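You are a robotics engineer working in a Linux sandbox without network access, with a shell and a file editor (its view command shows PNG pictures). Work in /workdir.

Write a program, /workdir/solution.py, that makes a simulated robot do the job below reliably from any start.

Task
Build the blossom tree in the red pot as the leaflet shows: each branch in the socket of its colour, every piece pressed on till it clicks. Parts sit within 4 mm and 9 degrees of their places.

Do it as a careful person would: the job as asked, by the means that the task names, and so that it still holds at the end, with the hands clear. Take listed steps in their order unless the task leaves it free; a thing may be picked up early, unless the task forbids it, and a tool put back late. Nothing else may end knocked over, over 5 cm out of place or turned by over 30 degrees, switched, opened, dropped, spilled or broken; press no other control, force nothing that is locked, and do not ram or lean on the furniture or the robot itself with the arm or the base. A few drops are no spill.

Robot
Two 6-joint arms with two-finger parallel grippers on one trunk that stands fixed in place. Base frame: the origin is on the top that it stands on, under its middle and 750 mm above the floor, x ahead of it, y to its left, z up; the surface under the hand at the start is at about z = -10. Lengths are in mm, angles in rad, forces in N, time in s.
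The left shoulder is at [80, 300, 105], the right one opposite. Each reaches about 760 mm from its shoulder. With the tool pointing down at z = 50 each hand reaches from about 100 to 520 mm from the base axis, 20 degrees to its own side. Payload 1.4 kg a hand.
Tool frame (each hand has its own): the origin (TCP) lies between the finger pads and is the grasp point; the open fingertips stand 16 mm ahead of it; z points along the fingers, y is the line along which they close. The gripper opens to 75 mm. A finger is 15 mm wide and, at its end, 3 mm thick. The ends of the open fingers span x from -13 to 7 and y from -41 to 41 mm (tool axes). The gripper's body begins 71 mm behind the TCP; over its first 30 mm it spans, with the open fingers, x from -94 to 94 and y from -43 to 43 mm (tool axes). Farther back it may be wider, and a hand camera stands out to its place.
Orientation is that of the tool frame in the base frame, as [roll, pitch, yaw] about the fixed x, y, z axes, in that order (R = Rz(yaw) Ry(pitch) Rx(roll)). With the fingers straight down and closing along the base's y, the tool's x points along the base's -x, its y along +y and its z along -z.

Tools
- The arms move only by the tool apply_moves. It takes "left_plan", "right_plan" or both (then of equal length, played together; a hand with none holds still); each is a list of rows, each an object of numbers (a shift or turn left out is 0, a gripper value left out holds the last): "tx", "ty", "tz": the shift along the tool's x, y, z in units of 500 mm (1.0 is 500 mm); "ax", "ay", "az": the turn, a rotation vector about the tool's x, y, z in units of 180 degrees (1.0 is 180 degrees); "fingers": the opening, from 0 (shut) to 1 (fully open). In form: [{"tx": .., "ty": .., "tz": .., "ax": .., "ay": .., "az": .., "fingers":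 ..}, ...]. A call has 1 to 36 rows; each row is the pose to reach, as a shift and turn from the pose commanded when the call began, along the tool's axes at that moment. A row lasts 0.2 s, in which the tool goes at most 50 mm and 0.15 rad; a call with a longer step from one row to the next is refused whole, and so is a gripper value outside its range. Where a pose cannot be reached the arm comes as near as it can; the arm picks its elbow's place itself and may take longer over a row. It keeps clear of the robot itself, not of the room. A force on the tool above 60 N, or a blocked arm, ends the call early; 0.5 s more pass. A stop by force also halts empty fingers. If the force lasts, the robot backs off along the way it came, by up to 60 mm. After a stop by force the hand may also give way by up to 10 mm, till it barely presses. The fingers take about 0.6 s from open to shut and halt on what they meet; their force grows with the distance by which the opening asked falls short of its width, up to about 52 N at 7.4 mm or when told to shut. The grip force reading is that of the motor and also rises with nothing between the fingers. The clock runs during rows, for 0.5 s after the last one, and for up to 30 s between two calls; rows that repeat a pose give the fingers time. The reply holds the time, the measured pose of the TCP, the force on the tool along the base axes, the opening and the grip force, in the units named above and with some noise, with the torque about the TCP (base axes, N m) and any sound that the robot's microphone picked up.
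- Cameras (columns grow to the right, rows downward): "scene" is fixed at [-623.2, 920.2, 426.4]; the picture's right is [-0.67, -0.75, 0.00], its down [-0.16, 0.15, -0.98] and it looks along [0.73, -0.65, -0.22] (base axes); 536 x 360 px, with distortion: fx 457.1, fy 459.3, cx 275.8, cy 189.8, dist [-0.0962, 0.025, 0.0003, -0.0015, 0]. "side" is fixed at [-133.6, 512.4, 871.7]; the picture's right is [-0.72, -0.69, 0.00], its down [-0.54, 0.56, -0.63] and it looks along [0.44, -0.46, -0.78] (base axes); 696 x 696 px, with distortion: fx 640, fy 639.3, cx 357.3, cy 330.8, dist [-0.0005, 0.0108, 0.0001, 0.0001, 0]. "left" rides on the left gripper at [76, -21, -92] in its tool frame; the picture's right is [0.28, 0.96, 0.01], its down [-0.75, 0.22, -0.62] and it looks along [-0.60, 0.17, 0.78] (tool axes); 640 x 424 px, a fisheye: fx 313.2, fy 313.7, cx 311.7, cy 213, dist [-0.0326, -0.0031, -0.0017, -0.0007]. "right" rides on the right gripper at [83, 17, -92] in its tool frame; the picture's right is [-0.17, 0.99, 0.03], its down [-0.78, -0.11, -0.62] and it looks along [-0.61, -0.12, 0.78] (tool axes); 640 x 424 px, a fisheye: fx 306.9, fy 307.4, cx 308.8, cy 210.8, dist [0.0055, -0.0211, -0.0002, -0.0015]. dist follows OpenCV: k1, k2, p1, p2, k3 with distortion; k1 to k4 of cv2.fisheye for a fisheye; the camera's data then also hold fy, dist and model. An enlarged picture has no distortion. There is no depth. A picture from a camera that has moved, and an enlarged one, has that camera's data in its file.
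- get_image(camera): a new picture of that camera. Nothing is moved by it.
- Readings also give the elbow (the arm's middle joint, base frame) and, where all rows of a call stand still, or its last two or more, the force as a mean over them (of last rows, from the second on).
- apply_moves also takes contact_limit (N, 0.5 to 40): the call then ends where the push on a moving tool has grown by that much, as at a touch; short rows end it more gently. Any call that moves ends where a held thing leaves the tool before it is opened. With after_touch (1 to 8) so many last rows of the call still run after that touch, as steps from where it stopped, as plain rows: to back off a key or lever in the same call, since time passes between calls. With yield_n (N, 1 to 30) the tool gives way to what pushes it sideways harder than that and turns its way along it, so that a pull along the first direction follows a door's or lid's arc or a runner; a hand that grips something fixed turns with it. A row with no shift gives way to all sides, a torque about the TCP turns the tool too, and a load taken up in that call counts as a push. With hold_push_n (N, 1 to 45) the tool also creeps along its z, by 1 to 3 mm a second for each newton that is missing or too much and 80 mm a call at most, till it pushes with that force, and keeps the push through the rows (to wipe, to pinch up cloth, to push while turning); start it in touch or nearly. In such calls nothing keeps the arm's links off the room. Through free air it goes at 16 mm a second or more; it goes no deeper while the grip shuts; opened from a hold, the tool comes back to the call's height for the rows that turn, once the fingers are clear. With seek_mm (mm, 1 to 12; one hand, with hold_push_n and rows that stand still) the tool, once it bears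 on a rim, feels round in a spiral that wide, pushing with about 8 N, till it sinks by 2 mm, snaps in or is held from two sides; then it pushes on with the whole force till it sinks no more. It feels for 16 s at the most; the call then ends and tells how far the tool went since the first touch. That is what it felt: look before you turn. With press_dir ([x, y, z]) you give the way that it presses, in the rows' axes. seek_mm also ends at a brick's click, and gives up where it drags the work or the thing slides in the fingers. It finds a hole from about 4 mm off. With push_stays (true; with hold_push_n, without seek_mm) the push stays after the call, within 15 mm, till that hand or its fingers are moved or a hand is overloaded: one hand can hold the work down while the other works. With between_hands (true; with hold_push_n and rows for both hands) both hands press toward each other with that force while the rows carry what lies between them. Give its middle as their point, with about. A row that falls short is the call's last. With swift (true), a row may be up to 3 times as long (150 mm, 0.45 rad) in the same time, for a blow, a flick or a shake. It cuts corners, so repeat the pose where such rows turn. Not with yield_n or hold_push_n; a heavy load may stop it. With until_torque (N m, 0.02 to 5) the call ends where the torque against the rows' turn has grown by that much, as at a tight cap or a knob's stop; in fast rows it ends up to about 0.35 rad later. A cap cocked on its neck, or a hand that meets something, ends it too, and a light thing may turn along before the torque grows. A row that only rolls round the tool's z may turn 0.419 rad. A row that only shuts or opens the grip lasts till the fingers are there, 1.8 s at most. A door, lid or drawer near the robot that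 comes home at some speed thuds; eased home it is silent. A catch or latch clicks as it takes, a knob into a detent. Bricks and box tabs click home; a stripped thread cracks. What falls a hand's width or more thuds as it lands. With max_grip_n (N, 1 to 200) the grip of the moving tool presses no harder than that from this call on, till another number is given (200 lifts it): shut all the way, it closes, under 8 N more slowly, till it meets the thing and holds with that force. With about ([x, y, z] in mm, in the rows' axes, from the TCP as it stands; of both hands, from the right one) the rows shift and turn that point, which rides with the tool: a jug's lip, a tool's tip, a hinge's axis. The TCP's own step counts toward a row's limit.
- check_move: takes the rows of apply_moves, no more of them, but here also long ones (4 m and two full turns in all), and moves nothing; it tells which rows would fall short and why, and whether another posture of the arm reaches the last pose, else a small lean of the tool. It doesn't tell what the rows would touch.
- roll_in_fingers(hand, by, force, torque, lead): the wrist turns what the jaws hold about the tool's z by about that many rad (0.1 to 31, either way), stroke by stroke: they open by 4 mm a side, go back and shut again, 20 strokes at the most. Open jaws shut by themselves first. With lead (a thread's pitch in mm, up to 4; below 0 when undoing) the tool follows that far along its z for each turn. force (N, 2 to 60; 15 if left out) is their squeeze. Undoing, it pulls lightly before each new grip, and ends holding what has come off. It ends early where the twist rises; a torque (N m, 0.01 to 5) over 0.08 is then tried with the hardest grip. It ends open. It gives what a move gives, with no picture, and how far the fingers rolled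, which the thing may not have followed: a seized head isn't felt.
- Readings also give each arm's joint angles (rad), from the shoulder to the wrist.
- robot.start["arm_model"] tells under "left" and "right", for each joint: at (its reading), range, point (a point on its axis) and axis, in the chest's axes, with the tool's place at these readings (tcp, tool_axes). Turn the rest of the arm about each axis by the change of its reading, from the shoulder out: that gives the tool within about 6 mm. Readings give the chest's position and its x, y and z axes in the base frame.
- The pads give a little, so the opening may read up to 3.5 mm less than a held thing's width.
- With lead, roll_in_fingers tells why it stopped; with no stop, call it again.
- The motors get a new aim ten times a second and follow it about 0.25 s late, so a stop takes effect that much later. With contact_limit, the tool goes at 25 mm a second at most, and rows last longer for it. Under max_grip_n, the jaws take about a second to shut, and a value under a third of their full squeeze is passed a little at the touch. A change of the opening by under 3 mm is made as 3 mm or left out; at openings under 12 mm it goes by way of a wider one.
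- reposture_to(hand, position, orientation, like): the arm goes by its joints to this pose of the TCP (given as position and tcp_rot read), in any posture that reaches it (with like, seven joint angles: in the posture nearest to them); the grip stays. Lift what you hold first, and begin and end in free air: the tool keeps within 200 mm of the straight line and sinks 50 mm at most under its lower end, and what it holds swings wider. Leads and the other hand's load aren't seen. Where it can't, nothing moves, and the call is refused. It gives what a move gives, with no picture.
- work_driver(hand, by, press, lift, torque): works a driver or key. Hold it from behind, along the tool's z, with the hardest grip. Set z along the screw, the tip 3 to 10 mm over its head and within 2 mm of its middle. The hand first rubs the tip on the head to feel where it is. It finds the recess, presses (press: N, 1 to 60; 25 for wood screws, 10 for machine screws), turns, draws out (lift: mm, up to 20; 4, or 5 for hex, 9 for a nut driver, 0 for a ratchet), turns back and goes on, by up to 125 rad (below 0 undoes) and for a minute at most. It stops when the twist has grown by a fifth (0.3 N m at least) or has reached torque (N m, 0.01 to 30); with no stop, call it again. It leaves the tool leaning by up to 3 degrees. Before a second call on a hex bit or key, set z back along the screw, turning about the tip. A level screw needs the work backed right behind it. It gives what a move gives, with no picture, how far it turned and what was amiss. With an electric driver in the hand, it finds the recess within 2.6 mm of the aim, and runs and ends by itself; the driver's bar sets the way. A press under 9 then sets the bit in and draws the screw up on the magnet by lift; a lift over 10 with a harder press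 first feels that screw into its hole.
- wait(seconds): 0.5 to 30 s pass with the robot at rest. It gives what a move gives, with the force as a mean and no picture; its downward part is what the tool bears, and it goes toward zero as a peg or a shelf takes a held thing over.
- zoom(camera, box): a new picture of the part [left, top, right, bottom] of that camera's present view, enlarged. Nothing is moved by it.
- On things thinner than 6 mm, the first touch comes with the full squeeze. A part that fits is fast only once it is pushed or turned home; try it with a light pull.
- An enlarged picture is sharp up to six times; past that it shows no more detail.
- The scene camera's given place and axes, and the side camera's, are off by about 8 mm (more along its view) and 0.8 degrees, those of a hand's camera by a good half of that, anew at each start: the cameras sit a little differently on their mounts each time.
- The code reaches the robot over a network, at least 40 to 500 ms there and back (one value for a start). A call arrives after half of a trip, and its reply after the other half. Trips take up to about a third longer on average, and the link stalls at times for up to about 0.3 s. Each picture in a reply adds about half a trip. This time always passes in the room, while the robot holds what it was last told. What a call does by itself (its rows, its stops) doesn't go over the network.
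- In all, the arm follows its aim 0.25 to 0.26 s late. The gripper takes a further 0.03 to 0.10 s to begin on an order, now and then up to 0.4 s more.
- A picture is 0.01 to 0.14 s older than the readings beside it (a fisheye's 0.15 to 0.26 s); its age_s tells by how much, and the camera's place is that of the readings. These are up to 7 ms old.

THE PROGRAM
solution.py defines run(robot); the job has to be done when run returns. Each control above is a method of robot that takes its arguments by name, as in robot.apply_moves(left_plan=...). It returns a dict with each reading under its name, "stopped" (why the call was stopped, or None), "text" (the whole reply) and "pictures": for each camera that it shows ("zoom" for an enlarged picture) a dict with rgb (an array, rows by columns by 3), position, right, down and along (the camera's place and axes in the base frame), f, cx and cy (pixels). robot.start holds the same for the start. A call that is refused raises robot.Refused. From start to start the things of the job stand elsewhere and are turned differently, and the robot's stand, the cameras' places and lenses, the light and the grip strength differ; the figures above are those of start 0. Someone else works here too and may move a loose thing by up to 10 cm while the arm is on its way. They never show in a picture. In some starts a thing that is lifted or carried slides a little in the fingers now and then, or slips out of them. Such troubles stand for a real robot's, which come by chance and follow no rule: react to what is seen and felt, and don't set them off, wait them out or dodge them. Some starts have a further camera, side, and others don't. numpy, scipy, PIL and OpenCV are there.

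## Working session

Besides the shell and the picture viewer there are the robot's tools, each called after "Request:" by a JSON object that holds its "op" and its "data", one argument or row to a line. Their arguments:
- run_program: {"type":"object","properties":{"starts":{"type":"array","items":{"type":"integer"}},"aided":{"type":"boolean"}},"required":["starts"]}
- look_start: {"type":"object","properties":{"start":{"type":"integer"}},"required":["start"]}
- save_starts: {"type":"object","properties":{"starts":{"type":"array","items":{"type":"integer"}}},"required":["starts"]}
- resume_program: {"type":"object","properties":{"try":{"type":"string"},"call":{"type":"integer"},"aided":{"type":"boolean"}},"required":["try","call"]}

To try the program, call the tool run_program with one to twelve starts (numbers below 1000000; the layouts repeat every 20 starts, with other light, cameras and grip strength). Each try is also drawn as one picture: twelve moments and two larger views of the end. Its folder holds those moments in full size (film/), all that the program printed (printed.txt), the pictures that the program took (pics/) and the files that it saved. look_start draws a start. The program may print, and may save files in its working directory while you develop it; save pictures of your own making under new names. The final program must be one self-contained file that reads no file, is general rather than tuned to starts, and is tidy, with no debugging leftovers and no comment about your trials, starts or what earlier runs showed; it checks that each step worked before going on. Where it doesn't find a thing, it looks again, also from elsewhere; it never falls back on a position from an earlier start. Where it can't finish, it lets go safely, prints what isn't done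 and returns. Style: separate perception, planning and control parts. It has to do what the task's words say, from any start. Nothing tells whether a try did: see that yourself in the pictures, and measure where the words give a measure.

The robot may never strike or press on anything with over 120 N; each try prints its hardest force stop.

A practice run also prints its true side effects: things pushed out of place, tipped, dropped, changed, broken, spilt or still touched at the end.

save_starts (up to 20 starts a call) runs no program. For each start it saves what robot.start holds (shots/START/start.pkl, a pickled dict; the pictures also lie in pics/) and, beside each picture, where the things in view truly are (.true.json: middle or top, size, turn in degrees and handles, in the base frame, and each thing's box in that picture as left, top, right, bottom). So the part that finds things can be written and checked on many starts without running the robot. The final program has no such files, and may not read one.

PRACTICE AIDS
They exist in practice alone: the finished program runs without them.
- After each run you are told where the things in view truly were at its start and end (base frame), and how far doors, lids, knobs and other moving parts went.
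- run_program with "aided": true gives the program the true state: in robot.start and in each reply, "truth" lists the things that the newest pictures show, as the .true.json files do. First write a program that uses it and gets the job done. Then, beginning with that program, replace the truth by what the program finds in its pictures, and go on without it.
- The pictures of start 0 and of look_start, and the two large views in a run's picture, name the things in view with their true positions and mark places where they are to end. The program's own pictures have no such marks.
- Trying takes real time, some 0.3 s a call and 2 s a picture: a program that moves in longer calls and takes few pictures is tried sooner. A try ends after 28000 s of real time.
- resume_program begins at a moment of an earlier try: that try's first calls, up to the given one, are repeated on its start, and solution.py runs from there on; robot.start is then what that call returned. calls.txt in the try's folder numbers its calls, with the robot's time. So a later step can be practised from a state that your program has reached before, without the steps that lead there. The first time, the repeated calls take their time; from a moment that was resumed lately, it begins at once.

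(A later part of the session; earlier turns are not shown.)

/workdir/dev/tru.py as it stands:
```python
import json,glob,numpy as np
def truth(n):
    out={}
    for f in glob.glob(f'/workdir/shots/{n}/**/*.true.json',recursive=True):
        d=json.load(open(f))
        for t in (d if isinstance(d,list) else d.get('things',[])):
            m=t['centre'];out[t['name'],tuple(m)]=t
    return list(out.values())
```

```bash
cd /workdir; cat src/60_job.py src/80_run.py
```

```text
# ======================================================================================
# The job
# ======================================================================================

ROBOT_FIXTURES = [box((-200, -65, -50), (65, 65, 700)), box((15, -410, -50), (105, 410, 25))]
UNSEEN_GROUND = [box((130, -700, -50), (700, 900, 75)), box((310, -30, 0), (700, 270, 160)),
                 box((420, -400, 0), (800, 900, 270))]
# Where a hand goes to overlook the table: its bearing from the shoulder and its heading, degrees.
LOOKOUTS = {"left": ((-45, -45), (-15, -15), (25, 25), (40, -65), (5, 105), (-55, 45)),
            "right": ((55, 55), (25, 25), (-10, -10), (-40, 65), (20, -55), (60, -45), (60, -15))}
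PARKED = {"left": (25, 25), "right": (-10, -10)}
KIT_AREA, FALL_AREA = ((110, 500), (-120, 620)), ((70, 560), (-180, 640))
FLOWER_AREAS = {"left": ((80, 540), (-100, 560)), "right": ((80, 540), (-540, 120))}
POT_YAWS, ALL_YAWS = np.arange(-60, 61, 6) * DEG, np.arange(0, 360, 3) * DEG


def furniture(trunk, branches):
    """Boxes around the stand, the racks, the leaflet, the wall and the neighbouring work place."""
    leaning = pose(about(Y, 14 * DEG), (62, 0, -TRUNK_IN_STAND))
    leaflet = box((0, -580, -40), (300, 120, 300))
    around_stand = [box((-27, -38, -40), (27, 38, 0)), (leaning @ leaflet[0], leaflet[1]),
                    box((260, -900, -40), (600, 1200, 900)), box((-300, 375, -40), (300, 1200, 25)),
                    box((100, 430, -40), (300, 1200, 270))]
    parts = [(trunk, part) for part in around_stand]
    parts += [(branch, box((-19, -50, -40), (28, 50, 5))) for branch in branches]
    return [(upright(thing.pose()[:3, 3], yaw_of(thing.pose())) @ middle, half)
            for thing, (middle, half) in parts]


class Crew:
    """Both hands with what they know: moves that avoid the room, and looking at things."""

    def __init__(self, robot):
        self.belief, self.rng = Belief(), np.random.default_rng(0)
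        self.belief.fixtures = ROBOT_FIXTURES + UNSEEN_GROUND
        self.hands = [Hand(robot, self.belief, side) for side in SHOULDERS]
        self.left, self.right = self.hands

    def space(self, hand, **options):
        return Space(self.belief, hand.arm, **options)

    def go(self, hand, goals, gap=14.0, opening=None, tries=3):
        """Moves to the first of some postures that a free path leads to.

        The fingers take a new opening on the way, or at the end if they start close to something.
        """
        space, start = self.space(hand, opening=opening), hand.arm.joints()
        if opening is not None and space.clearance(start)[0] < abs(opening - hand.arm.opening) / 3:
            arrived = self.go(hand, goals, gap, None, tries)
            if arrived:
                hand.grip(opening)
            return arrived
        for goal, _ in zip(goals, range(tries)):
            for wanted, rounds in ((max(gap, 30), 40), (max(gap, 20), 60), (gap, 250)):
                path = plan_path(space, start, goal, wanted, self.rng, rounds)
                if path:
                    hand.follow(path, opening)
                    return True
        return False

    def face(self, hand, target, distance, gap=14.0, opening=None, **options):
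        """Brings a hand's camera to where it sees a target."""
        space = self.space(hand, opening=opening)
        return self.go(hand, viewpoints(space, target, distance, gap, self.rng, **options), gap,
                       opening)

    def lookout(self, hand, bearing, heading):
        """A high posture near the shoulder from which a hand overlooks the table."""
        tool = pose(tool_turn(0, 0.16) @ about(Z, (bearing - heading) * DEG), (235, 0, 80))
        return hand.arm.offset + joints_for(upright((0, 0, 0), bearing * DEG) @ tool)

    def other(self, hand):
        return self.left if hand is self.right else self.right

    def carrier(self, thing):
        return next((hand for hand in self.hands if thing.holder is hand.arm), None)

    def park(self, hand):
        """Takes a hand out of the other one's way; that one may have to make room first."""
        for mover in (hand, self.other(hand), hand):
            goal = self.lookout(mover, *PARKED[mover.side])
            if (norm(goal - mover.arm.joints()) < 0.1 or self.go(mover, [goal])) and mover is hand:
                return
        raise Trouble(f"the {hand.side} hand has no free way back")

    def reach(self, hand, tool, gap=12.0, opening=None):
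        if not self.go(hand, [hand.arm.joints_for(tool)], gap, opening):
            raise Trouble(f"the {hand.side} hand has no free way")

    def let_go(self, hand):
        """Lowers what a hand holds till it all but touches something, and opens the fingers."""
        for thing in [thing for thing in self.belief.things if thing.holder is hand.arm]:
            tools = raised(hand.arm.pose(), -np.arange(0, 400, 2))
            hand.line(tools[np.argmax(self.space(hand).clearance(hand.arm.joints_for(tools)) < 1)])
            hand.grip(hand.arm.opening + 15)
            thing.hand_to(None)

    def back_off(self, hand):
        """Draws a hand straight back if it is close to something."""
        space, tool = self.space(hand), hand.arm.pose()
        if space.clearance(hand.arm.joints())[0] < 12:
            hand.line(pose(at=way_out(space, tool)[1]) @ tool, 8.0)


class Survey:
    """Finds the parts and calibrates the arms on them."""

    def __init__(self, crew):
        self.crew, self.belief, self.seen_from = crew, crew.belief, {}
        self.strays = []  # where flowers have been spotted off their pegs

    def learn_camera(self, hand):
        """Draws the hand back, then finds the camera's colour cast and its place on the hand."""
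        arm = hand.arm
        for lookout in ((0, 0),) + LOOKOUTS[hand.side]:
            hand.follow([arm.joints(), self.crew.lookout(hand, *lookout)], opening=30)
            arm.gains = np.ones(3)
            arm.gains = grey_gains(hand.wide_picture().rgb)
            pictures = []
            for opening in (30, FULL_OPENING):
                hand.play([hand.aim], opening)
                pictures.append(hand.picture(carry(arm.pose(), 5 * Z), opening + 45))
            if fit_mount(self.belief, pictures):
                return
        raise Trouble(f"the {hand.side} camera does not show the fingers")

    def overlook(self, hand, lookouts):
        pictures = []
        for bearing, heading in lookouts:
            self.crew.go(hand, [self.crew.lookout(hand, bearing, heading)])
            pictures.append(hand.wide_picture())
        return pictures

    def fresh_view(self, hand, target, size, distance, gap, stride=1.0):
        """A picture of a target from a posture unlike those that the hand has looked from."""
        earlier = self.seen_from.setdefault(hand.side, [hand.arm.joints()])
        self.crew.face(hand, target, distance, gap, spare=0.75 * distance[0],
                       cost=lambda joints, _: (abs(cdist(joints, earlier).min(1) - stride)
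                                               + 0.2 * norm(joints - earlier[-1], axis=1)))
        earlier.append(hand.arm.joints())
        return hand.picture(target, size)

    def find(self, hand, thing, colour, pictures, search, put):
        """Tries a thing in the poses that a search gives; looks from elsewhere till it is found."""
        belief = self.belief
        for aside in (0, -15, 15, -30):
            if aside:
                pictures = self.overlook(hand, np.add(LOOKOUTS[hand.side], aside))
            before, results = belief.snapshot(), []
            for frame in search(belief, pictures, thing.shape):
                for picture in pictures:
                    put(frame)
                    share = observe(belief, picture, [thing]).get(thing, 0)
                    if share and colour_share(belief, picture, thing, colour) > 0.5:
                        results.append((share * picture.share_shown(thing), belief.snapshot()))
                    belief.restore(before)
            share, state = max(results, key=first, default=(0, None))
            if share > 0.55:
                belief.restore(state)
                hand.sync()
                return
        raise Trouble(f"the {thing.name} was not found")

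    def find_upright(self, hand, thing, colour, pictures, height, doubt=3.0, **options):
        self.find(hand, thing, colour, pictures,
                  partial(sweep, height=height, area=KIT_AREA, **options),
                  partial(thing.stand, height=height, shift=doubt))

    def find_fallen(self, wood):
        crew, left = self.crew, self.crew.left
        crew.park(crew.right)
        space = crew.space(left, ignore=[wood])
        self.find(left, wood, "bark", self.overlook(left, LOOKOUTS["left"]),
                  partial(hunt, area=FALL_AREA, room=space.room, rng=crew.rng),
                  partial(wood.put, None, spreads=[3] * 3 + [5 * DEG] * 3))

    def calibrate(self, hand, things, gap):
        """Learns an arm's errors from several views of some things."""
        belief, pictures = self.belief, []
        unknown = belief.cov.copy()
        for stride in (0.0, 0.5, 0.9, 1.3, 1.3, 1.3):
            target = np.mean([thing.centre() for thing in things], 0)
            pictures.append(self.fresh_view(hand, target, 270, (190, 280), gap, stride))
            observe(belief, pictures[-1], things)
        # The first updates were linearised far from the truth, so the pictures are taken in anew.
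        belief.cov = unknown
        for picture in pictures:
            observe(belief, picture, things)
        self.crew.go(hand, [self.crew.lookout(hand, *LOOKOUTS[hand.side][0])], gap)

    def find_wood(self):
        """Finds the pot, the trunk and the branches, and from them the furniture around."""
        crew, belief, left = self.crew, self.belief, self.crew.left
        for hand in crew.hands:
            self.learn_camera(hand)
        pot, trunk = Thing(belief, "pot", pot_shape()), Thing(belief, "trunk", trunk_shape())
        branches = {c: Thing(belief, f"{c} branch", branch_shape(c)) for c in SOCKETS}
        self.find_upright(left, pot, "dark", self.overlook(left, LOOKOUTS["left"][:1]), POT_HEIGHT,
                          doubt=20.0, yaws=POT_YAWS, sizes=np.linspace(0.85, 1.15, 7), cell=3.0)
        self.calibrate(left, [pot], 30.0)
        pictures = self.overlook(left, LOOKOUTS["left"])
        self.find_upright(left, trunk, "bark", pictures, TRUNK_IN_STAND, yaws=ALL_YAWS)
        for colour, branch in branches.items():
            self.find_upright(left, branch, colour, pictures, BRANCH_IN_RACK, yaws=ALL_YAWS)
            branch.loosen(0, DEG)
        for thing in [*branches.values(), trunk]:
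            belief.fixtures = ROBOT_FIXTURES + furniture(trunk, branches.values())
            picture = self.fresh_view(left, thing.centre(), 1.3 * thing.shape.size, (150, 240), 30.0)
            observe(belief, picture, belief.things)
        belief.fixtures = ROBOT_FIXTURES + furniture(trunk, branches.values())
        crew.go(left, [crew.lookout(left, 0, 0)])
        belief.fixtures.append(box((100, -600, -50), (600, 0, 40)))
        self.calibrate(crew.right, [pot, trunk], 35.0)
        belief.fixtures.pop()
        return pot, trunk, branches

    def find_tree(self, pot, hand):
        """Looks whether the pot, with all that is on it, is still in its place; else searches it."""
        belief = self.belief
        tree = [thing for thing in belief.things if thing.root() is pot]
        self.crew.park(self.crew.other(hand))
        pot.loosen([8, 8, 0], [0, 0, 6 * DEG])
        for stride in (0.0, 0.5):
            picture = self.fresh_view(hand, pot.point(40 * Z), 270, (190, 300), 25.0, stride)
            shares = observe(belief, picture, tree)
            if sum(shares.values()) > 0.55 * len(tree):
                return
        self.find_upright(hand, pot, "bark" if tree[1:] else "dark",
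                          self.overlook(hand, LOOKOUTS[hand.side][:2]), POT_HEIGHT,
                          yaws=POT_YAWS, cell=3.0)

    def spot(self, hand, aside):
        """The kinds of likely flowers that a hand sees and its lines of sight, the best first."""
        self.crew.park(self.crew.other(hand))
        spots, space = [], self.crew.space(hand)
        for picture in self.overlook(hand, np.add(LOOKOUTS[hand.side], aside)):
            for score, kind, sight in spot_flowers(self.belief, picture, FLOWER_AREAS[hand.side]):
                score -= 0.12 * sum(norm(stray - sight[0]) < 20 for stray in self.strays)
                if score > 0.34 and space.room(sight[:1]) > 5:
                    spots.append((score, kind, sight))
        return [spot[1:] for spot in sorted(spots, key=first, reverse=True)]

    def find_flowers(self, flowers):
        """Looks for loose flowers afresh; those that are not found stay out of the way."""
        belief, crew, missing, sights = self.belief, self.crew, list(flowers), [-500 * X]
        for hand in crew.hands:
            crew.park(hand)
        for flower in flowers:
            flower.forget()
        for hand, aside in ((crew.right, 0), (crew.left, 0), (crew.right, -12), (crew.left, 12)):
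            for kind, sight in self.spot(hand, aside) if missing else ():
                flower = next((flower for flower in missing if flower.name == kind), None)
                if flower and cdist(sight, sights).min() > 15:
                    ways = norm((belief.pegs - sight[0])[:, :2], axis=1)
                    astray = int(min(ways, default=0) > 10)
                    flower.stand(upright(sight[0]), BOARD_HEIGHT, 11.0 if astray else 4.0)
                    flower.loosen([0, 0, 10 * astray], 0)
                    self.strays += [sight[0]] * astray
                    sights += list(sight if astray else sight[:1])
                    missing.remove(flower)
        if not len(belief.pegs):
            belief.pegs = np.reshape([f.pose()[:3, 3] for f in flowers if f.is_loose()], (-1, 3))
# The leaflet's order, and what goes on each twig.
BRANCH_ORDER = ("blue", "red", "green", "white")
FLOWER_ORDER = ("red", "blue", "white", "green")
TWIG_FLOWERS = {"right": "sprig", "left": "blossom", "tip": "blossom"}
ATTEMPTS, REGRIPS = 7, 4


class Builder:
    """Works through the leaflet, and sorts things out when a step goes wrong."""

    def __init__(self, robot):
        self.crew = Crew(robot)
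        self.belief, self.survey, self.chooser = self.crew.belief, Survey(self.crew), Chooser(self.crew)
        self.fitter = Fitter(self.crew, self.chooser)
        self.pot, self.first_yaw, self.flowers, self.todo = None, 0.0, [], []

    def take_stock(self):
        self.pot, trunk, branches = self.survey.find_wood()
        self.first_yaw = yaw_of(self.pot.pose())
        limbs = [BranchPart(colour, branches[colour], trunk) for colour in BRANCH_ORDER]
        pins = [(kind, branches[colour], twig, branch_pin(colour, twig), limbs)
                for colour in FLOWER_ORDER for twig, kind in TWIG_FLOWERS.items()]
        pins += [("blossom", trunk, twig, CROWN_PINS[twig], []) for twig in ("right", "left")]
        self.flowers = [Thing(self.belief, kind, flower_shape(kind)) for kind, *_ in pins]
        self.todo = [TrunkPart("trunk", trunk, self.pot, np.eye(4)), *limbs]
        self.todo += [FlowerPart(flower, self.flowers, *pin[1:])
                      for flower, pin in zip(self.flowers, pins)]
        self.survey.find_flowers(self.flowers)

    def turn_tree(self, hand):
        """Turns the pot a little by the trunk, if the work would else be too cramped."""
        pot, options = self.pot, []
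        space = self.crew.space(hand, ignore=[pot, *self.belief.arms])
        for angle in np.array([0, -12, -22, 12, 22]) * DEG:
            steps = np.linspace(0, self.first_yaw + angle - yaw_of(pot.pose()), 13)
            spins = pot.pose() @ upright((0, 0, 0), steps) @ inverse(pot.pose())
            if space.clearance(hand.arm.joints_for(spins @ hand.arm.pose())).min() > 3:
                with self.belief.imagining():
                    pot.local = spins[-1] @ pot.local
                    self.todo[0].take_as_seated()
                    options.append((self.chooser.ease(self.todo[1:]) - abs(angle), angle, spins))
                if options[-1][0] + abs(angle) >= 1:
                    break
        _, angle, spins = max(options, key=first, default=(0, 0, None))
        if angle:
            self.crew.park(self.crew.other(hand))
            pot.hand_to(hand.arm)
            try:
                hand.creep(spins @ hand.arm.pose(), free=False)
                hand.line(hand.arm.pose(), free=False)
            finally:
                pot.stand(upright(pot.pose()[:3, 3], yaw_of(pot.pose())), POT_HEIGHT, 1.5, 2 * DEG)

    def move_neighbour(self, part):
        """Takes away the flower that hems in those for a part the most."""
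        pairs = [(norm(other.centre() - flower.centre()), other) for flower in part.loose()
                 for other in self.flowers if other.is_loose() and other not in part.choices]
        distance, neighbour = min(pairs, key=first, default=(np.inf, None))
        if distance < 60:
            task = copy(part)
            task.thing, task.choices = neighbour, [neighbour]
            self.mount(self.chooser.stop(task))

    def choose_flower(self, part):
        """Settles which flower a part gets; gives the hand for it.

        A flower that this hand cannot take well is first stood on a free place of the table.
        """
        part.thing = next(flower for flower in part.choices if flower.holder is None)
        hands, enough = self.crew.hands, 0.0
        if part.holder:
            left, right = (self.chooser.rate_placing(hand, part).max() for hand in hands)
            hands, enough = [hands[int(right > min(left, 0.45))]], 0.2 * max(left, right)
        for regrips_left in range(REGRIPS if part.holder else 0, -1, -1):
            rating, flower, hand = self.chooser.best_flower(hands, part)
            if rating > enough or not part.loose() or not regrips_left:
                break
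            stop = self.chooser.stop(part)
            if self.chooser.best_flower(self.crew.hands, stop)[0]:
                self.mount(stop)
                hands, enough = self.crew.hands, enough / 4
            else:
                self.move_neighbour(part)
        if flower is None:
            part.thing.turn_known = False
            raise Trouble(f"no {part.thing.name} can be gripped")
        part.thing = flower
        return hand

    def choose_hand(self, part):
        """Gives the hand for a part's wood, which is first righted if it has fallen awkwardly."""
        thing = part.thing
        for regrips_left in range(REGRIPS if part.holder else 0, -1, -1):
            left, right = (self.chooser.best_grip(hand, part)[0] for hand in self.crew.hands)
            racked = all(norm(thing.pose() - rack) < 8 for rack in thing.taken_from[:1])
            if max(left, right) > (0 if racked else 0.015) or not regrips_left:
                return self.crew.hands[int(right > 2 * left)]
            self.mount(self.chooser.stop(part))

    def fetch(self, part):
        """Gets a part's thing into a hand that can place it."""
        hand = self.choose_flower(part) if isinstance(part, FlowerPart) else self.choose_hand(part)
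        self.fitter.pick(hand, part)
        return hand

    def advance(self, part):
        """Does what is left to do for a part."""
        if not part.placed:
            hand = self.crew.carrier(part.thing) or self.fetch(part)
            if not part.clicked:
                self.fitter.bring(hand, part)
                with part.listening(hand):
                    self.fitter.insert(hand, part)
            if part.clicked and part.holder is self.pot:
                self.turn_tree(hand)
            self.fitter.release(hand, part)
        if part.holder and not part.clicked:
            self.fitter.push_home(part)

    def put_back(self, part):
        self.advance(self.chooser.stop(part))

    def free_hands(self, part):
        """Gets both hands into free air; gives the one that still holds a part's thing."""
        carrier = self.crew.carrier(part.thing)
        if carrier and carrier.holds():
            carrier.line(raised(carrier.arm.pose(), part.depth + 5))
        elif carrier:
            part.thing.put(None, part.thing.taken_from[-1], [3] * 3 + [3 * DEG] * 3)
            part.reshape()
            carrier, part.thing.turn_known = None, False
        for hand in self.crew.hands:
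            if hand is not carrier and 3 < hand.arm.opening < part.opening - 3:
                hand.grip(part.opening)
            self.crew.back_off(hand)
        return carrier

    def recover(self, part, trouble):
        """Finds out afresh how things stand after a step went wrong."""
        if part.clicked and not part.placed:
            return
        crew, thing, carrier = self.crew, part.thing, self.free_hands(part)
        if carrier and (isinstance(trouble, BadGrip) or not self.fitter.see(carrier, part, 2, 5 * DEG)):
            part.bad_grips.append(inverse(thing.local))
            self.put_back(part)
        if part.holder and (carrier or part.placed):
            self.survey.find_tree(self.pot, crew.other(carrier))
        if part.holder and part.placed and not part.clicked and not self.fitter.is_seated(part):
            part.placed = False
            thing.hand_to(None)
        if thing.holder is None and not thing.turn_known:
            if thing in self.flowers:
                self.survey.find_flowers([f for f in self.flowers if not (f.holder or f.turn_known)])
            elif not self.fitter.look_at(part, enough=0.7):
                self.survey.find_fallen(thing)

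    def mount(self, part):
        trouble = None
        for _ in range(ATTEMPTS):
            try:
                if trouble:
                    self.recover(part, trouble)
                return self.advance(part)
            except Trouble as error:
                print(f"{part.name}: {error}")
                trouble = error
        raise Trouble(f"the {part.name} could not be fitted")

    def build(self):
        while self.todo:
            self.mount(self.todo[0])
            self.todo.pop(0)

    def leave(self):
        """Puts down what is still held and takes both hands clear."""
        for part in self.todo[:1]:
            with suppress(Trouble):
                if self.free_hands(part):
                    self.put_back(part)
        for step in (self.crew.let_go, self.crew.back_off, self.crew.park):
            for hand in self.crew.hands:
                with suppress(Trouble):
                    step(hand)


def run(robot):
    builder = Builder(robot)
    try:
        builder.take_stock()
        builder.build()
    except Trouble as trouble:
        print(f"Stopped: {trouble}.")
        print("Not done:", ", ".join(part.name for part in builder.todo) or "the whole tree")
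    builder.leave()
```

```bash
cd /workdir; sed -n 1,300p src/70_fitting.py
```

```text
STEADYING_FORCE = 18.0
FLOWER_CORNERS = {"left": SHOULDERS["left"], "right": SHOULDERS["right"] + [70, -70, 0]}


class Part:
    """A place on the tree, the thing that goes there, and how that is handled.

    Each kind tells: depth, how far the thing sinks onto its seat; lead, from how far on it has
    surely found it; nose, its point that goes first; top, its point to press on; turns, by how many
    degrees it may be turned on its seat; opening, width and squeeze of the fingers; held_forces and
    forces, the pushes to try while it is held and with the fingertips; give and stir for those;
    reserve, the push that the placing hand should be able to give.  Wood also tells its rests: the
    directions in its axes that point down when it lies on the table, the handiest first.
    """

    anchors = ()  # the parts on which the other hand may hold the tree down while this is pressed

    def __init__(self, name, thing, holder, seat):
        self.name, self.thing, self.holder, self.nominal_seat = name, thing, holder, seat
        self.belief, self.placed, self.clicked = holder.belief, False, False
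        self.rest, self.bad_grips, self.bad_presses = None, [], []

    def seat(self):
        if self.holder is None:
            return self.nominal_seat
        return self.holder.pose() @ pose(self.nominal_seat[:3, :3],
                                         self.belief.scale * self.nominal_seat[:3, 3])

    def elsewhere(self, place, rest=None):
        """The task of putting the thing in its rack instead, or on the table in one of its rests."""
        other = copy(self)
        other.holder, other.nominal_seat, other.rest = None, place, rest
        other.reserve, other.held_forces, other.bad_grips = 1, (1,), []
        return other

    def best_turn(self, ratings):
        """Of the ratings of grips that differ only by a turn about the seat, the best."""
        return ratings.reshape(len(self.turns), -1).max(0)

    def guesses(self, wide):
        """Poses to look for the thing in; it may have swivelled between the fingers, or tilted."""
        local, middle = self.thing.local, self.thing.shape.centre
        if not wide:
            return local[None]
        if isinstance(self.thing.holder, Arm):
            return swivels(np.arange(-60, 61, 10) * DEG) @ local
        return local @ pose(turn(np.vstack([0 * Z, 18 * DEG * ring(6)])), middle) @ pose(at=-middle)

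    def as_placed(self, grips):
        """For some grips, the tool's poses against the seat."""
        return grips if self.rest is None else laid_down(self.thing, self.rest, grips)

    def worth(self, grips):
        """From 0 to 1, how well some grips serve where there is room for them."""
        return 1.0 if self.rest is None else np.exp(-overlean(self.rest, grips) / 0.12)

    def unhindered(self, grips):
        """Those of some grips in which the shut fingers miss the rest of the thing."""
        balls, shut = self.thing.balls(), hand_balls(self.belief.scale * self.width, -200 * Z)
        return grips[[ball_gaps(balls, moved_balls(grip, shut)).min() > -0.8 for grip in grips]]

    def take_as_seated(self):
        self.thing.holder, self.thing.local = self.holder, inverse(self.holder.pose()) @ self.seat()

    def reshape(self):
        """Gives the thing the shape that it has in its present holder."""

    def summit(self):
        return self.thing.point(self.top)

    def bearable(self):
        """The push on the seat that does not tip the pot."""
        point = carry(inverse(self.holder.root().pose()), self.seat()[:3, 3]) / self.belief.scale
        return POT_LEAST_WEIGHT / max(norm(point[:2] / POT_FOOT, 4) - 1, 0.01)

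    @contextmanager
    def listening(self, hand):
        """Takes a click that comes meanwhile as this part's, even if the step is cut short."""
        hand.heard = ""
        try:
            yield
        finally:
            self.clicked = hand.clicked()

    def offset(self):
        return inverse(self.seat()) @ self.thing.pose()

    def sits(self):
        offset = self.offset()
        return norm(offset[:3, 3] - Z) < 3.5 and lean_of(offset) < 8 * DEG

    def tool_at(self, height):
        """Where the hand that holds the thing has to be for it to hover over its seat."""
        return self.seat() @ pose(at=height * Z) @ self.as_placed(inverse(self.thing.local))

    def height(self):
        """How far the held thing is above its seat."""
        return carry(self.thing.holder.pose() @ inverse(self.tool_at(0)) - np.eye(4),
                     self.seat()[:3, 3])[2]


class TrunkPart(Part):
    depth, lead, nose, top, turns = TRUNK_PEG, 3.2, -TRUNK_PEG * Z, TRUNK_FORK, (0,)
    opening, width, squeeze, give, stir = 31, 15.3, 200, 10, 0.15
    reserve, held_forces, forces = 48, (12, 19, 26, 33, 40, 48), (20, 28, 35, 42, 49, 56)
    rests = unit(np.array([[0.95, 0.05, -0.32], [0.45, 0.81, -0.37], [0.42, -0.8, -0.43]]))

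    def grips(self):
        """From above across the fork; once it has fallen, from any side just below the fork."""
        point = self.belief.scale * np.array([-2, -3, 88])
        if lean_of(self.thing.pose()) < 15 * DEG:
            return fingertips_at(point, (-90, 90), range(0, 41, 8))
        tools = fingertips_at(self.belief.scale * limb_curve(TRUNK_STEM)(0.88)[:3], range(0, 360, 15),
                              range(-108, 109, 9), range(-30, 31, 15))
        return self.unhindered(tools @ pose(at=7 * Z))


class BranchPart(Part):
    depth, lead, nose, top, turns = BRANCH_PEG, 3.2, -BRANCH_PEG * Z, BRANCH_CUBE_TOP * Z, (0,)
    opening, width, squeeze, give, stir = 17, 9.0, 200, 10, 0.15
    reserve, held_forces, forces = 0, (), (12, 20, 28, 35, 42, 49, 56)
    rests = unit(np.array([[0.3, -0.37, -0.88], [0.25, 0.7, -0.67], [-0.31, -0.91, -0.28]]))

    HANDLES = {"tip": (0.57, 0.6, 0.63, 0.66, 0.7), "left": (0.35, 0.45, 0.55),
               "right": (0.35, 0.45, 0.55)}  # how far along each limb it may be gripped

    def __init__(self, colour, branch, trunk):
        super().__init__(f"{colour} branch", branch, trunk, SOCKETS[colour])
        self.colour = colour

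    def grips(self):
        """Across the limb or a twig: from above, and for setting it aside from all round."""
        spins, tilts, grips = np.arange(-36, 37, 9), range(-15, 41, 5), []
        if self.holder is None:
            spins, tilts = np.arange(0, 360, 12), range(-40, 41, 10)
        for name, shares in self.HANDLES.items():
            curve = limb_curve(branch_knots(self.colour, name))
            for share in shares:
                point, along = self.belief.scale * curve(share)[:3], unit(curve(share, 1)[:3])
                heading = np.arctan2(along[1], along[0]) / DEG
                tools = fingertips_at((0, 0, 0), (heading, heading + 180), tilts) @ pose(at=7 * Z)
                grips += list(pose(about(along, spins * DEG), point)[:, None] @ tools)
        return self.unhindered(np.vstack(grips))


class FlowerPart(Part):
    depth, lead, nose, top, turns = PIN_HEIGHT, 1.6, np.zeros(3), 23 * Z, range(0, 360, 15)
    opening, width, squeeze, give, stir = 42, 25.0, 7, 7, 0.08
    # A harder push with the flower between the fingers can lever it off its pin.
    reserve, held_forces, forces = 20, (4, 6), (9, 13, 17, 20, 24, 28, 32, 36, 40)

    TILTS = np.array([-30, -20, -9, 3, 15, 25, 35])  # of the fingers against the stem
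    STEEP_TILTS = np.array([42, 50, 58, 70, 85, 139, 145, 155])  # for toppled flowers

    def __init__(self, flower, flowers, holder, twig, pin, anchors):
        super().__init__(f"{flower.name} on the {holder.name} ({twig})", flower, holder, pose(at=pin))
        self.choices = [other for other in flowers if other.name == flower.name]
        self.anchors = anchors

    def loose(self):
        return [flower for flower in self.choices if flower.is_loose()]

    def guesses(self, wide):
        """A flower may also have toppled, and its turn about the stem may be unknown."""
        thing, poses, head = self.thing, super().guesses(wide), self.belief.scale * 15 * Z
        if wide and not isinstance(thing.holder, Arm):
            leans = [about(Z, way * DEG) @ about(Y, lean * DEG) for lean in FLOWER_RESTS
                     for way in range(0, 360, 24 if lean % 180 else 360)]
            poses = pose(np.array(leans), carry(thing.local, head)) @ pose(at=-head)
        spins = np.arange(0, 72, 18 if wide else 72 if thing.turn_known else 12) * DEG
        return (poses[:, None] @ upright((0, 0, 0), spins)).reshape(-1, 4, 4)

    def reshape(self):
        thing, ratio = self.thing, 1.0
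        if isinstance(thing.holder, Arm):
            ratio = min(1.0, thing.holder.opening / self.belief.scale / FLOWER_WIDTH)
        thing.shape = flower_shape(thing.name, thing.local[1, :3], ratio)

    def grips(self):
        """Across the head; from below, a little nearer to the stem."""
        head, steep = self.belief.scale * 16 * Z, self.STEEP_TILTS
        tools = fingertips_at(head, self.turns, np.r_[self.TILTS, steep, -steep]) @ pose(at=7 * Z)
        return raised(tools, -4.5 * (tools[:, 2, 2] > 0))

    def worth(self, grips):
        return overlean(-Z, grips) < 2 * DEG if self.holder else super().worth(grips)


class Chooser:
    """Plans with which hand, and how, a part is gripped, placed and pressed."""

    def __init__(self, crew):
        self.crew, self.belief = crew, crew.belief

    def space(self, hand, opening, ignore=()):
        """The room that a hand has once the other one is out of its way."""
        return self.crew.space(hand, opening=opening, ignore=[*self.belief.arms, *ignore], wary=True)

    def rate_picking(self, hand, part, grips=None):
        grips, frame = part.grips() if grips is None else grips, part.thing.pose()
        space, balls = self.space(hand, part.opening), moved_balls(frame, part.thing.balls())
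        under = np.r_[part.thing.centre()[:2], np.min(balls[:, 2] - balls[:, 3])]
        space.boxes.append(box(under - 35, under + [35, 35, 0]))  # whatever the thing lies on
        return rate_tools(space, frame @ grips, part.depth + 6)

    def rate_placing(self, hand, part, grips=None):
        grips = part.grips() if grips is None else grips
        with self.belief.imagining():
            if part.holder:
                part.take_as_seated()
            else:
                part.thing.forget()
            space, tools = self.space(hand, part.opening), part.seat() @ part.as_placed(grips)
            pressing = rate_pressing(space, tools, part.seat()[:3, 3], part.reserve)
            return rate_tools(space, tools, part.depth + 6, pressing * (part.worth(grips) > 0))

    def best_grip(self, hand, part):
        """The rating of the best grip for both picking and placing, and that grip."""
        grips = part.grips()
        placing = np.tile(part.best_turn(self.rate_placing(hand, part, grips)), len(part.turns))
        ways = norm(hand.arm.joints_for(part.thing.pose() @ grips) - hand.arm.joints(), axis=1)
        ratings = (self.rate_picking(hand, part, grips) * placing * part.worth(grips)
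                   * novelty(grips, part.bad_grips))
        best = np.argmax(ratings * (1 - 0.1 * np.tanh(np.nan_to_num(ways))))
        return ratings[best], grips[best]

    def best_flower(self, hands, part):
        """The rating of the best grip on a loose flower that suits a part, the flower and the hand.

        The left hand reaches few of them, so the right one begins with those at its own foot.
        """
        trial, best = copy(part), (0.0, None, None)
        for hand in hands:
            corner = FLOWER_CORNERS[hand.side]
            for trial.thing in sorted(part.loose(), key=lambda f: norm(f.centre() - corner)):
                rating = self.best_grip(hand, trial)[0]
                best = max(best, (rating, trial.thing, hand), key=first)
                if rating > 0.35:
                    break
        return best

    def bare_places(self, part, radius):
        """Places on the table with room around them for a part's thing, the most central first."""
        space = self.space(self.crew.left, 0, [part.thing])
        space.table = -np.inf
        places = flat_grid(((120, 460), (-200, 460)), 20.0).reshape(-1, 3) + self.belief.table * Z
        places, chosen = places[space.gaps(balls_at(places + 20 * Z, radius)) > 0], []
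        for place in sorted(places, key=lambda place: norm(place - 250 * X)):
            if all(norm(place - other) > 39 for other in chosen):
                chosen.append(place)
        return chosen

    def flower_stop(self, part):
        """The task of standing a flower where it can well be taken again for a part."""
        hands, carrier, trial = self.crew.hands, self.crew.carrier(part.thing), copy(part)

        def by_tilt(rate, task):
            return np.array([task.best_turn(rate(hand, task)) for hand in hands])

        placing, picking, best = by_tilt(self.rate_placing, part) + 1e-3, 1e-3, (0.0, None)
        for trial.thing in part.loose():
            picking = np.maximum(picking, by_tilt(self.rate_picking, trial))
        for place in self.bare_places(part, 45):
            stop = part.elsewhere(upright(place), -Z)
            there = by_tilt(self.rate_placing, stop)
            arriving, leaving = (np.max(there * need) / np.max(need) for need in (picking, placing))
            rating = min(leaving, self.turn_seat(carrier, stop) if carrier else arriving)
            best = max(best, (rating, stop), key=first)
            if rating > 0.45:
                break
        return best[1]

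    def wood_stop(self, part):
        """The task of putting wood back in its rack, or else of laying it down more handily."""
        thing, best = part.thing, (0.0, None)
        rack, carrier = (thing.taken_from + [thing.pose()])[0], self.crew.carrier(thing)
        places = self.bare_places(part, thing.shape.size / 2)[:12:4]
        stops = [part.elsewhere(place) for place in thing.taken_from[:1]]
        stops += [part.elsewhere(upright(place, yaw_of(rack) + yaw * DEG), rest) for rest in part.rests
                  for yaw in (0, 45, -45, 90, -90, 135, -135, 180) for place in places]
        for hand in [carrier] if carrier else self.crew.hands:
            grips = inverse(thing.local)[None] if carrier else part.elsewhere(rack).grips()
            picking = np.ones(1) if carrier else self.rate_picking(hand, part, grips)
            grips, picking = grips[picking > 0], picking[picking > 0]
            for stop in stops if len(grips) else ():
                rating = np.max(picking * self.rate_placing(hand, stop, grips) * stop.worth(grips))
                best = max(best, (rating, stop), key=first)
                if rating > 0.05:
                    return stop
        return best[1]

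    def stop(self, part):
        """The task of setting a part's thing down, so that it can be gripped anew."""
        stop = self.flower_stop(part) if isinstance(part, FlowerPart) else self.wood_stop(part)
        if stop is None:
            raise Trouble(f"there is no way to set the {part.thing.name} down anew")
        return stop

    def turn_seat(self, hand, part):
        """Turns a round part's seat to suit the hand that holds its thing; gives the rating."""
```

```bash
cd /workdir; sed -n 301,600p src/70_fitting.py; cat dev/mock.py
```

```text
        turned = upright((0, 0, 0), np.array(part.turns) * DEG)
        grips = turned @ inverse(part.thing.local)
        bends = norm(hand.arm.joints_for(part.seat() @ grips)[:, 4:], axis=1)
        ratings = self.rate_placing(hand, part, grips) * (1 - 0.1 * np.nan_to_num(bends))
        part.nominal_seat = part.nominal_seat @ turned[ratings.argmax()]
        return ratings.max()

    def can_place(self, hand, part):
        """Whether a thing can be brought onto its seat as it is held, if only just."""
        space = self.crew.space(hand, ignore=[part.thing, *self.belief.arms])
        joints = hand.arm.joints_for(np.array([part.tool_at(0), part.tool_at(part.depth + 9)]))
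        return part.worth(inverse(part.thing.local)) and space.clearance(joints).min() > 0

    def presses(self, part):
        """Ways to press on a part, the best first: hand, tool pose, anchor and tool pose there."""
        options, point = [], part.summit()
        for hand in self.crew.hands:
            tools, ratings = rate_presses(self.space(hand, 0), point, part.forces[-1])
            near = norm(hand.arm.pose()[:3, 3] - point) < 90
            ratings *= (1 + near) * novelty(tools, part.bad_presses)
            for _ in range(min(3, np.count_nonzero(ratings))):
                tool = tools[ratings.argmax()]
                hold, *steadying = self.steadying(hand, tool, part)
                options.append((hold * ratings.max(), hand, tool, *steadying))
                ratings *= novelty(tools, [tool])
        return [option[1:] for option in sorted(options, key=first, reverse=True)]

    def steadying(self, hand, tool, part):
        """Where to hold the tree down, if at all, while a hand presses: rating, part, tool pose."""
        best, helper = (min(part.bearable() / 28, 1) ** 6, None, None), self.crew.other(hand)
        joints = hand.arm.joints_for(raised(tool, 10))
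        aim = joints + strain(hand.arm, joints, part.summit(), -part.forces[-1] * Z)
        with self.belief.imagining():
            hand.arm.read(hand.arm.reading_for(joints), 0)
            space = self.crew.space(helper, opening=0, wary=True)
        for anchor in part.anchors:
            lever = np.tanh(norm((anchor.summit() - part.summit())[:2]) / 120)
            if lever > 2 * best[0]:
                tools, ratings = rate_presses(space, anchor.summit(), STEADYING_FORCE)
                apart = arms_apart(helper.arm, helper.arm.joints_for(tools), hand.arm, aim)
                ratings *= 0.8 * lever * np.where(apart, 1, 0.3) * novelty(tools, part.bad_presses)
                best = max(best, (ratings.max(), anchor, tools[ratings.argmax()]), key=first)
        return best

    def ease(self, parts):
        """How much room there is for the hardest step with some parts; from 1 up it is ample."""
        hands, least = self.crew.hands, np.inf
        with self.belief.imagining():
            for part in parts:
                if isinstance(part, FlowerPart):
                    rating = 3 * max(self.rate_placing(hand, part).max() for hand in hands)
                    part.take_as_seated()
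                else:
                    rating = 18 * max(self.best_grip(hand, part)[0] for hand in hands)
                    part.take_as_seated()
                    load = part.summit(), part.forces[-1]
                    rating = min(rating, 10 * max(rate_presses(self.space(hand, 0), *load)[1].max()
                                                  for hand in hands))
                least = min(least, rating)
        return least


class Fitter:
    """Picks up parts, puts them on their seats and presses them home."""

    def __init__(self, crew, chooser):
        self.crew, self.belief, self.chooser = crew, crew.belief, chooser

    def see(self, hand, part, shift, spin, enough=0.5):
        """Looks at a part's thing, which may have moved a little; tells whether it is there."""
        belief, thing, doubt = self.belief, part.thing, part.thing.doubt()
        part.reshape()
        thing.loosen(shift, spin, thing.holder.pose() if isinstance(thing.holder, Arm) else None)
        picture = hand.picture(thing.centre(), 1.25 * thing.shape.size + max(20, 4 * doubt))
        before, best, result = belief.snapshot(), 0.0, belief.snapshot()
        for wide, reach in ((False, 8.0), (True, max(14.0, 3 * doubt))):
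            belief.restore(before)
            thing.loosen(5.0 * wide, 10 * DEG * wide, pose(at=thing.centre()))
            share = locate(belief, picture, thing, part.guesses(wide), reach)
            if share > max(enough, best + 0.05, 0.62 * wide):
                best, result = share, belief.snapshot()
            if best > 0.75:
                break
        belief.restore(result)
        thing.turn_known = best > 0
        return thing.turn_known

    def approach(self, hand, part):
        """Brings the open fingers near a thing, looking at it on the way; gives the grip."""
        crew, thing, hoped = self.crew, part.thing, 0.0
        crew.park(crew.other(hand))
        for share in (1.0, 0.45, 0.45, 0.45):
            rating, grip = self.chooser.best_grip(hand, part)
            if rating <= 0.3 * hoped:
                raise Trouble(f"there is too little room to grip the {thing.name}")
            hoped, tool = rating, thing.pose() @ grip
            _, way = way_out(crew.space(hand, opening=part.opening), tool, 2.0)
            if share == 1 or rows_needed(hand.arm.pose(), pose(at=way) @ tool) > 0.7:
                crew.reach(hand, pose(at=way) @ tool, opening=part.opening)
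            if share < 1:
                hand.line(pose(at=share * way) @ tool)
            if not self.see(hand, part, [0.5, 0.5, 0.2], 0.5 * DEG):
                break
            change = inverse(tool) @ thing.pose() @ grip
            if share < 1 and norm(change[:3, 3]) < 4 and norm(turn_vector(change)) < 4 * DEG:
                return grip
        raise Trouble(f"the {thing.name} is not where it was")

    def pick(self, hand, part):
        thing, arm = part.thing, hand.arm
        grip = self.approach(hand, part)
        thing.taken_from, thing.turn_known = thing.taken_from + [thing.pose()], False
        hand.line(thing.pose() @ grip)
        hand.settle(thing.pose() @ grip, FINGERTIP, 1.2)
        hand.grip(0, part.squeeze)
        if not hand.holds() or abs(arm.opening - self.belief.scale * part.width) > 6:
            raise Trouble(f"the fingers missed the {thing.name}")
        thing.turn_known = True
        thing.hand_to(arm)
        thing.local = pose(at=-Y * carry(thing.local @ grip, PINCH)) @ thing.local
        hand.line(raised(arm.pose(), part.depth + 8))
        self.see(hand, part, [1.0, 0.4, 1.0], 3 * DEG, enough=0.7)
        if not hand.holds():
            raise Trouble(f"the {thing.name} is not in the hand")

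    def watch(self, hands, part):
        """Measures a thing against its seat, allowing for either to have been shifted."""
        belief, thing = self.belief, part.thing
        pot = part.holder and part.holder.root()
        tree = [t for t in belief.things if t.root() is pot and t is not thing]
        part.reshape()
        view = (part.seat()[:3, 3] + thing.centre()) / 2, thing.shape.size + 50
        pictures = [hand.picture(*view) for hand in (hands if tree else hands[:1])]
        before, results = belief.snapshot(), []
        for shift, slide in ((0.3, 0.0), (6.0, 0.0), (6.0, 4.0)):
            belief.restore(before)
            thing.loosen(slide, 2 * slide * DEG, hands[0].arm.pose())
            if tree:
                pot.loosen([shift, shift, 0], [0, 0, 0.7 * shift * DEG])
            shares = [observe(belief, picture, [thing] + tree) for picture in pictures]
            own, *others = (max(seen.get(t, 0) for seen in shares) for t in [thing] + tree)
            worst = min(own, np.mean(sorted(others)[-2:] or [1]))
            total = sum(sum(seen.values()) for seen in shares)
            results.append((total - 0.1 * len(results), worst, belief.snapshot()))
            if worst > 0.7:
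                break
        _, worst, state = max(results, key=first)
        belief.restore(state)
        if worst < FITS and tree:
            raise Trouble(f"the {thing.name} or its seat is not where it should be")

    def bring(self, hand, part):
        """Carries a thing to above its seat and brings the other hand's camera to watch it."""
        crew, helper = self.crew, self.crew.other(hand)
        self.chooser.turn_seat(hand, part)
        if part.holder and not self.chooser.can_place(hand, part):
            raise BadGrip(f"the {part.thing.name} cannot be placed as it is held")
        crew.park(helper)
        crew.reach(hand, part.tool_at(part.depth + 9), 10.0)
        if part.holder:
            target = part.seat()[:3, 3] + part.depth * Z
            own, seated = unit(target - hand.arm.camera()[:3, 3]), hand.arm.joints_for(part.tool_at(0))
            aim = seated + strain(hand.arm, seated, target, -max(part.held_forces, default=0) * Z)

            def cost(joints, directions):
                return (abs(directions @ own) + 0.15 * norm(joints - helper.arm.joints(), axis=1)
                        - 2 * arms_apart(helper.arm, joints, hand.arm, aim))

            for farthest, spare, aside in ((260, 25, 0.4), (300, 30, 1.0), (360, 70, 1.0)):
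                if crew.face(helper, target, (140, farthest), cost=cost, spare=spare, aside=aside):
                    break

    def insert(self, hand, part):
        """Feels a hovering thing onto its seat, and presses it on if its grip allows that."""
        thing, depth = part.thing, self.belief.scale * part.depth

        def measure(share):
            thing.loosen(share * np.array([2.5, 0.4, 2.5]) + 0.1, share * np.array([2, 4, 2]) * DEG + 0.005,
                         hand.arm.pose())
            self.watch([hand, self.crew.other(hand)], part)

        measure(1.0)
        for radius, wobble in ((1.5, 3 * DEG), (2.0, 4 * DEG), (2.5, 5 * DEG)):
            hand.line(part.tool_at(depth + 4))
            measure(0.1)
            nose, seat = carry(thing.local, self.belief.scale * part.nose), part.seat()[:3, 3]
            hand.settle(part.tool_at(depth + 3), nose, 1.0)
            hand.feel_down(part.tool_at(depth + 1.5), part.tool_at(depth - 6), radius, seat)
            if part.height() > depth - part.lead:
                continue
            hand.line(part.tool_at(0.5), 3.0, free=False)
            if part.height() > 4 and part.rest is None:
                hand.feel_down(part.tool_at(part.height()), part.tool_at(0), 0.5, seat, wobble)
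            if part.height() < 4 or part.rest is not None:
                hand.press(seat, part.held_forces, part.give, part.stir)
                if hand.clicked() or not part.holder:
                    return
                part.held_forces = ()
                measure(1.0)
                if part.sits():
                    return
        raise BadGrip(f"the {part.name} does not go on")

    def release(self, hand, part):
        part.thing.hand_to(part.holder)
        if part.holder:
            part.take_as_seated()
        part.reshape()
        part.placed = True
        hand.grip(part.opening)
        self.crew.back_off(hand)
        if part.holder:
            self.check_seated([hand, self.crew.other(hand)], part)
        elif not self.see(hand, part, 2, 6 * DEG, enough=0.62):
            raise Trouble(f"the {part.thing.name} did not stay as it was put")

    def check_seated(self, hands, part):
        part.thing.loosen(1.0, 2 * DEG)
        part.thing.root().loosen([1.5, 1.5, 0], [0, 0, DEG])
        self.watch(hands, part)
        if not part.sits():
            raise Trouble(f"the {part.name} does not sit right")

    def look_at(self, part, enough=0.5):
        """Looks closely for a thing, from several sides if need be; gives the hand that sees it."""
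        for hand in self.crew.hands:
            self.crew.park(self.crew.other(hand))
            if (self.crew.face(hand, part.thing.centre(), (140, 260), aside=0.8)
                    and self.see(hand, part, 2, 5 * DEG, enough)):
                return hand
        return None

    def is_seated(self, part):
        hand = self.look_at(part)
        if hand:
            self.watch([hand], part)
        return bool(hand) and part.sits()

    def choose_press(self, part):
        """Clears the way for the hand that is to press on a part; gives the forces and the way."""
        crew = self.crew
        for hand, tool, anchor, helper_tool in self.chooser.presses(part):
            for mover in crew.hands if anchor else [crew.other(hand)]:
                crew.park(mover)
            joints = hand.arm.joints_for(tool)
            per_newton = strain(hand.arm, joints, part.summit(), -Z)
            forces = list(part.forces)
            while forces[-1] >= part.forces[-1] / 2:
                if hand.can_aim_at(joints + forces[-1] * per_newton):
                    return forces, hand, tool, anchor, helper_tool
                forces.pop()
        raise Trouble(f"there is no room to press on the {part.name}")

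    @contextmanager
    def touching(self, hand, part, stance):
        """Keeps the shut fingers of a hand on a part meanwhile, in a pose against its top."""
        def tool(height):
            return pose(at=part.summit() + height * Z) @ stance

        _, way = way_out(self.crew.space(hand, opening=0), tool(8))
        self.crew.reach(hand, pose(at=way) @ tool(8), 10.0, opening=0)
        hand.line(tool(8))
        self.watch([hand], part)
        hand.settle(tool(3), FINGERTIP)
        hand.line(tool(-0.5), 2.0, free=False)
        yield
        hand.line(tool(8), free=False)
        self.crew.back_off(hand)

    def push_home(self, part):
        """Presses a thing on with the fingertips; the other hand keeps the tree from tipping."""
        forces, hand, tool, anchor, helper_tool = self.choose_press(part)
        helper, stance = self.crew.other(hand), pose(at=-part.summit()) @ tool
        part.bad_presses.append(tool)
        with ExitStack() as stack:
            if anchor:
                part.bad_presses.append(helper_tool)
                stack.enter_context(self.touching(helper, anchor, pose(at=-anchor.summit()) @ helper_tool))
                stack.enter_context(helper.bearing_on(anchor.summit(), STEADYING_FORCE))
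            with part.listening(hand), self.touching(hand, part, stance):
                hand.press(part.summit(), forces, part.give, part.stir)
        self.check_seated([hand], part)
        if not part.clicked:
            raise Trouble(f"the {part.name} did not click")
from dbg import *
from tru import truth
import sys,io,contextlib,traceback
def job(n):
    st=world(n);crew=st['crew'];B=crew.belief;rng=np.random.default_rng(n);ev=[];t0=time.time();rows=[0]
    B.things=[t for t in B.things if t.name not in PETALS]
    def send(s,aims,opening,options):
        s.aim=aims[-1];op=s.arm.opening;rows[0]+=len(aims)+4
        if opening is not None: op=opening if opening or 'max_grip_n' not in options else b.todo[0].width
        s.arm.read(s.aim-s.bias-s.drag*s.friction,op)
    Hand.holds=lambda s:True;Hand.send=send;Hand.picture=lambda *a:None;Hand.can_aim_at=lambda *a:True;Hand.press=lambda s,p,f,*a:setattr(s,"heard","snap"*(bool(f) and not (os.environ.get("HARD") and f[0]==4)))
    core.observe=lambda B,p,o:{x:.9 for x in o}
    def loc(B,p,t,g,*a,**k): t.move_to(g[rng.integers(min(6,len(g)))]);return .9
    core.locate=loc
    class C(Crew):
        def __new__(c,r): return crew
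    core.Crew=C;b=Builder(None);core.Crew=Crew
    b.survey.find_wood=lambda:(st['pot'],st['trunk'],st['br'])
    T=truth(n-20);P=[np.array(t['centre']) for t in T if t['name'].split()[-1] in PETALS]
    from scipy.spatial import Delaunay
    lo,hi=np.min(P,0)-12,np.max(P,0)+12
    for k in range(100000):
        if len(P)==14: break
        p=rng.uniform(lo,hi)
        if norm((P-p)[:,:2],axis=1).min()>46 and norm(p[:2]-[60,-300])>115: P.append(p)
    def ff(fl):
        for f,i in zip(fl,rng.permutation(14)): f.stand(upright(P[i]),BOARD_HEIGHT);B.things.append(f);b.survey.board.append(f.centre())
        if os.environ.get('TOP'):
            f=fl[rng.integers(14)];f.local=raised(f.local@pose(about(Z,rng.uniform(0,7))@about(Y,56*DEG)),3.7);f.turn_known=True
    b.survey.find_flowers=ff
    fc=crew.face
    def face(*a,**k):
        r=fc(*a,**k)
        if not r:
            ev.append('')
            if 0:
                h,t,d=a;sp=crew.space(h);V=lambda d,**k:len(list(__import__('itertools').islice(viewpoints(sp,t,d,14,rng,**k),50)))
                ev.append(f'({V(d)},{V(d,spare=130)},{V((280,380))},{V((280,380),spare=130)})')
        return r
    crew.face=face
    pp=core.plan_path;from collections import Counter;cnt=Counter()
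    def plan_path(sp,a,b,gap,*r):
        p=pp(sp,a,b,gap,*r)
        if p: cnt[gap,len(p)>2]+=1
        return p
    core.plan_path=plan_path
    sd=b.fitter.choose_press
    def choose_press(p):
        R=sd(p);r=R[1:]
        if p.anchors: ev.append(f'({r[0].side[0]}{r[2].name[0].upper() if r[2] else "-"}{min(9,b.chooser.steadying(r[0],r[1],p)[0]*10):.0f})')
        return R
    b.fitter.choose_press=choose_press
    pk=b.fitter.pick
    def pick(h,p): ev.append('*'*int(lean_of(p.thing.pose())>.5));ev.append(h.side[0] if p.holder else f'>{p.seat()[:2,3]}');pk(h,p)
    b.fitter.pick=pick
    def mount(p):
        try: b.advance(p)
        except Trouble as t: ev.append(f'[{p.name}: {t} @{traceback.extract_tb(t.__traceback__)[-2].name}]');raise
    b.mount=mount
    y0=yaw_of(st['pot'].pose())
    try: b.take_stock();b.build();b.leave()
    except Trouble as t: ev.append('FAIL');pickle.dump((B,b.todo[0]),open(f'/tmp/mock{n}.pkl','wb'))
    return f'{n} turn{(yaw_of(st["pot"].pose())-y0)/DEG:.0f} '+''.join(ev)+f' {time.time()-t0:.0f}s robot {rows[0]*.2:.0f}s'
if __name__=='__main__':
    from multiprocessing import Pool
    for s in Pool(2,maxtasksperchild=1).imap(job,[int(a) for a in sys.argv[1:]] or range(20,40)): print(s,flush=True)
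```

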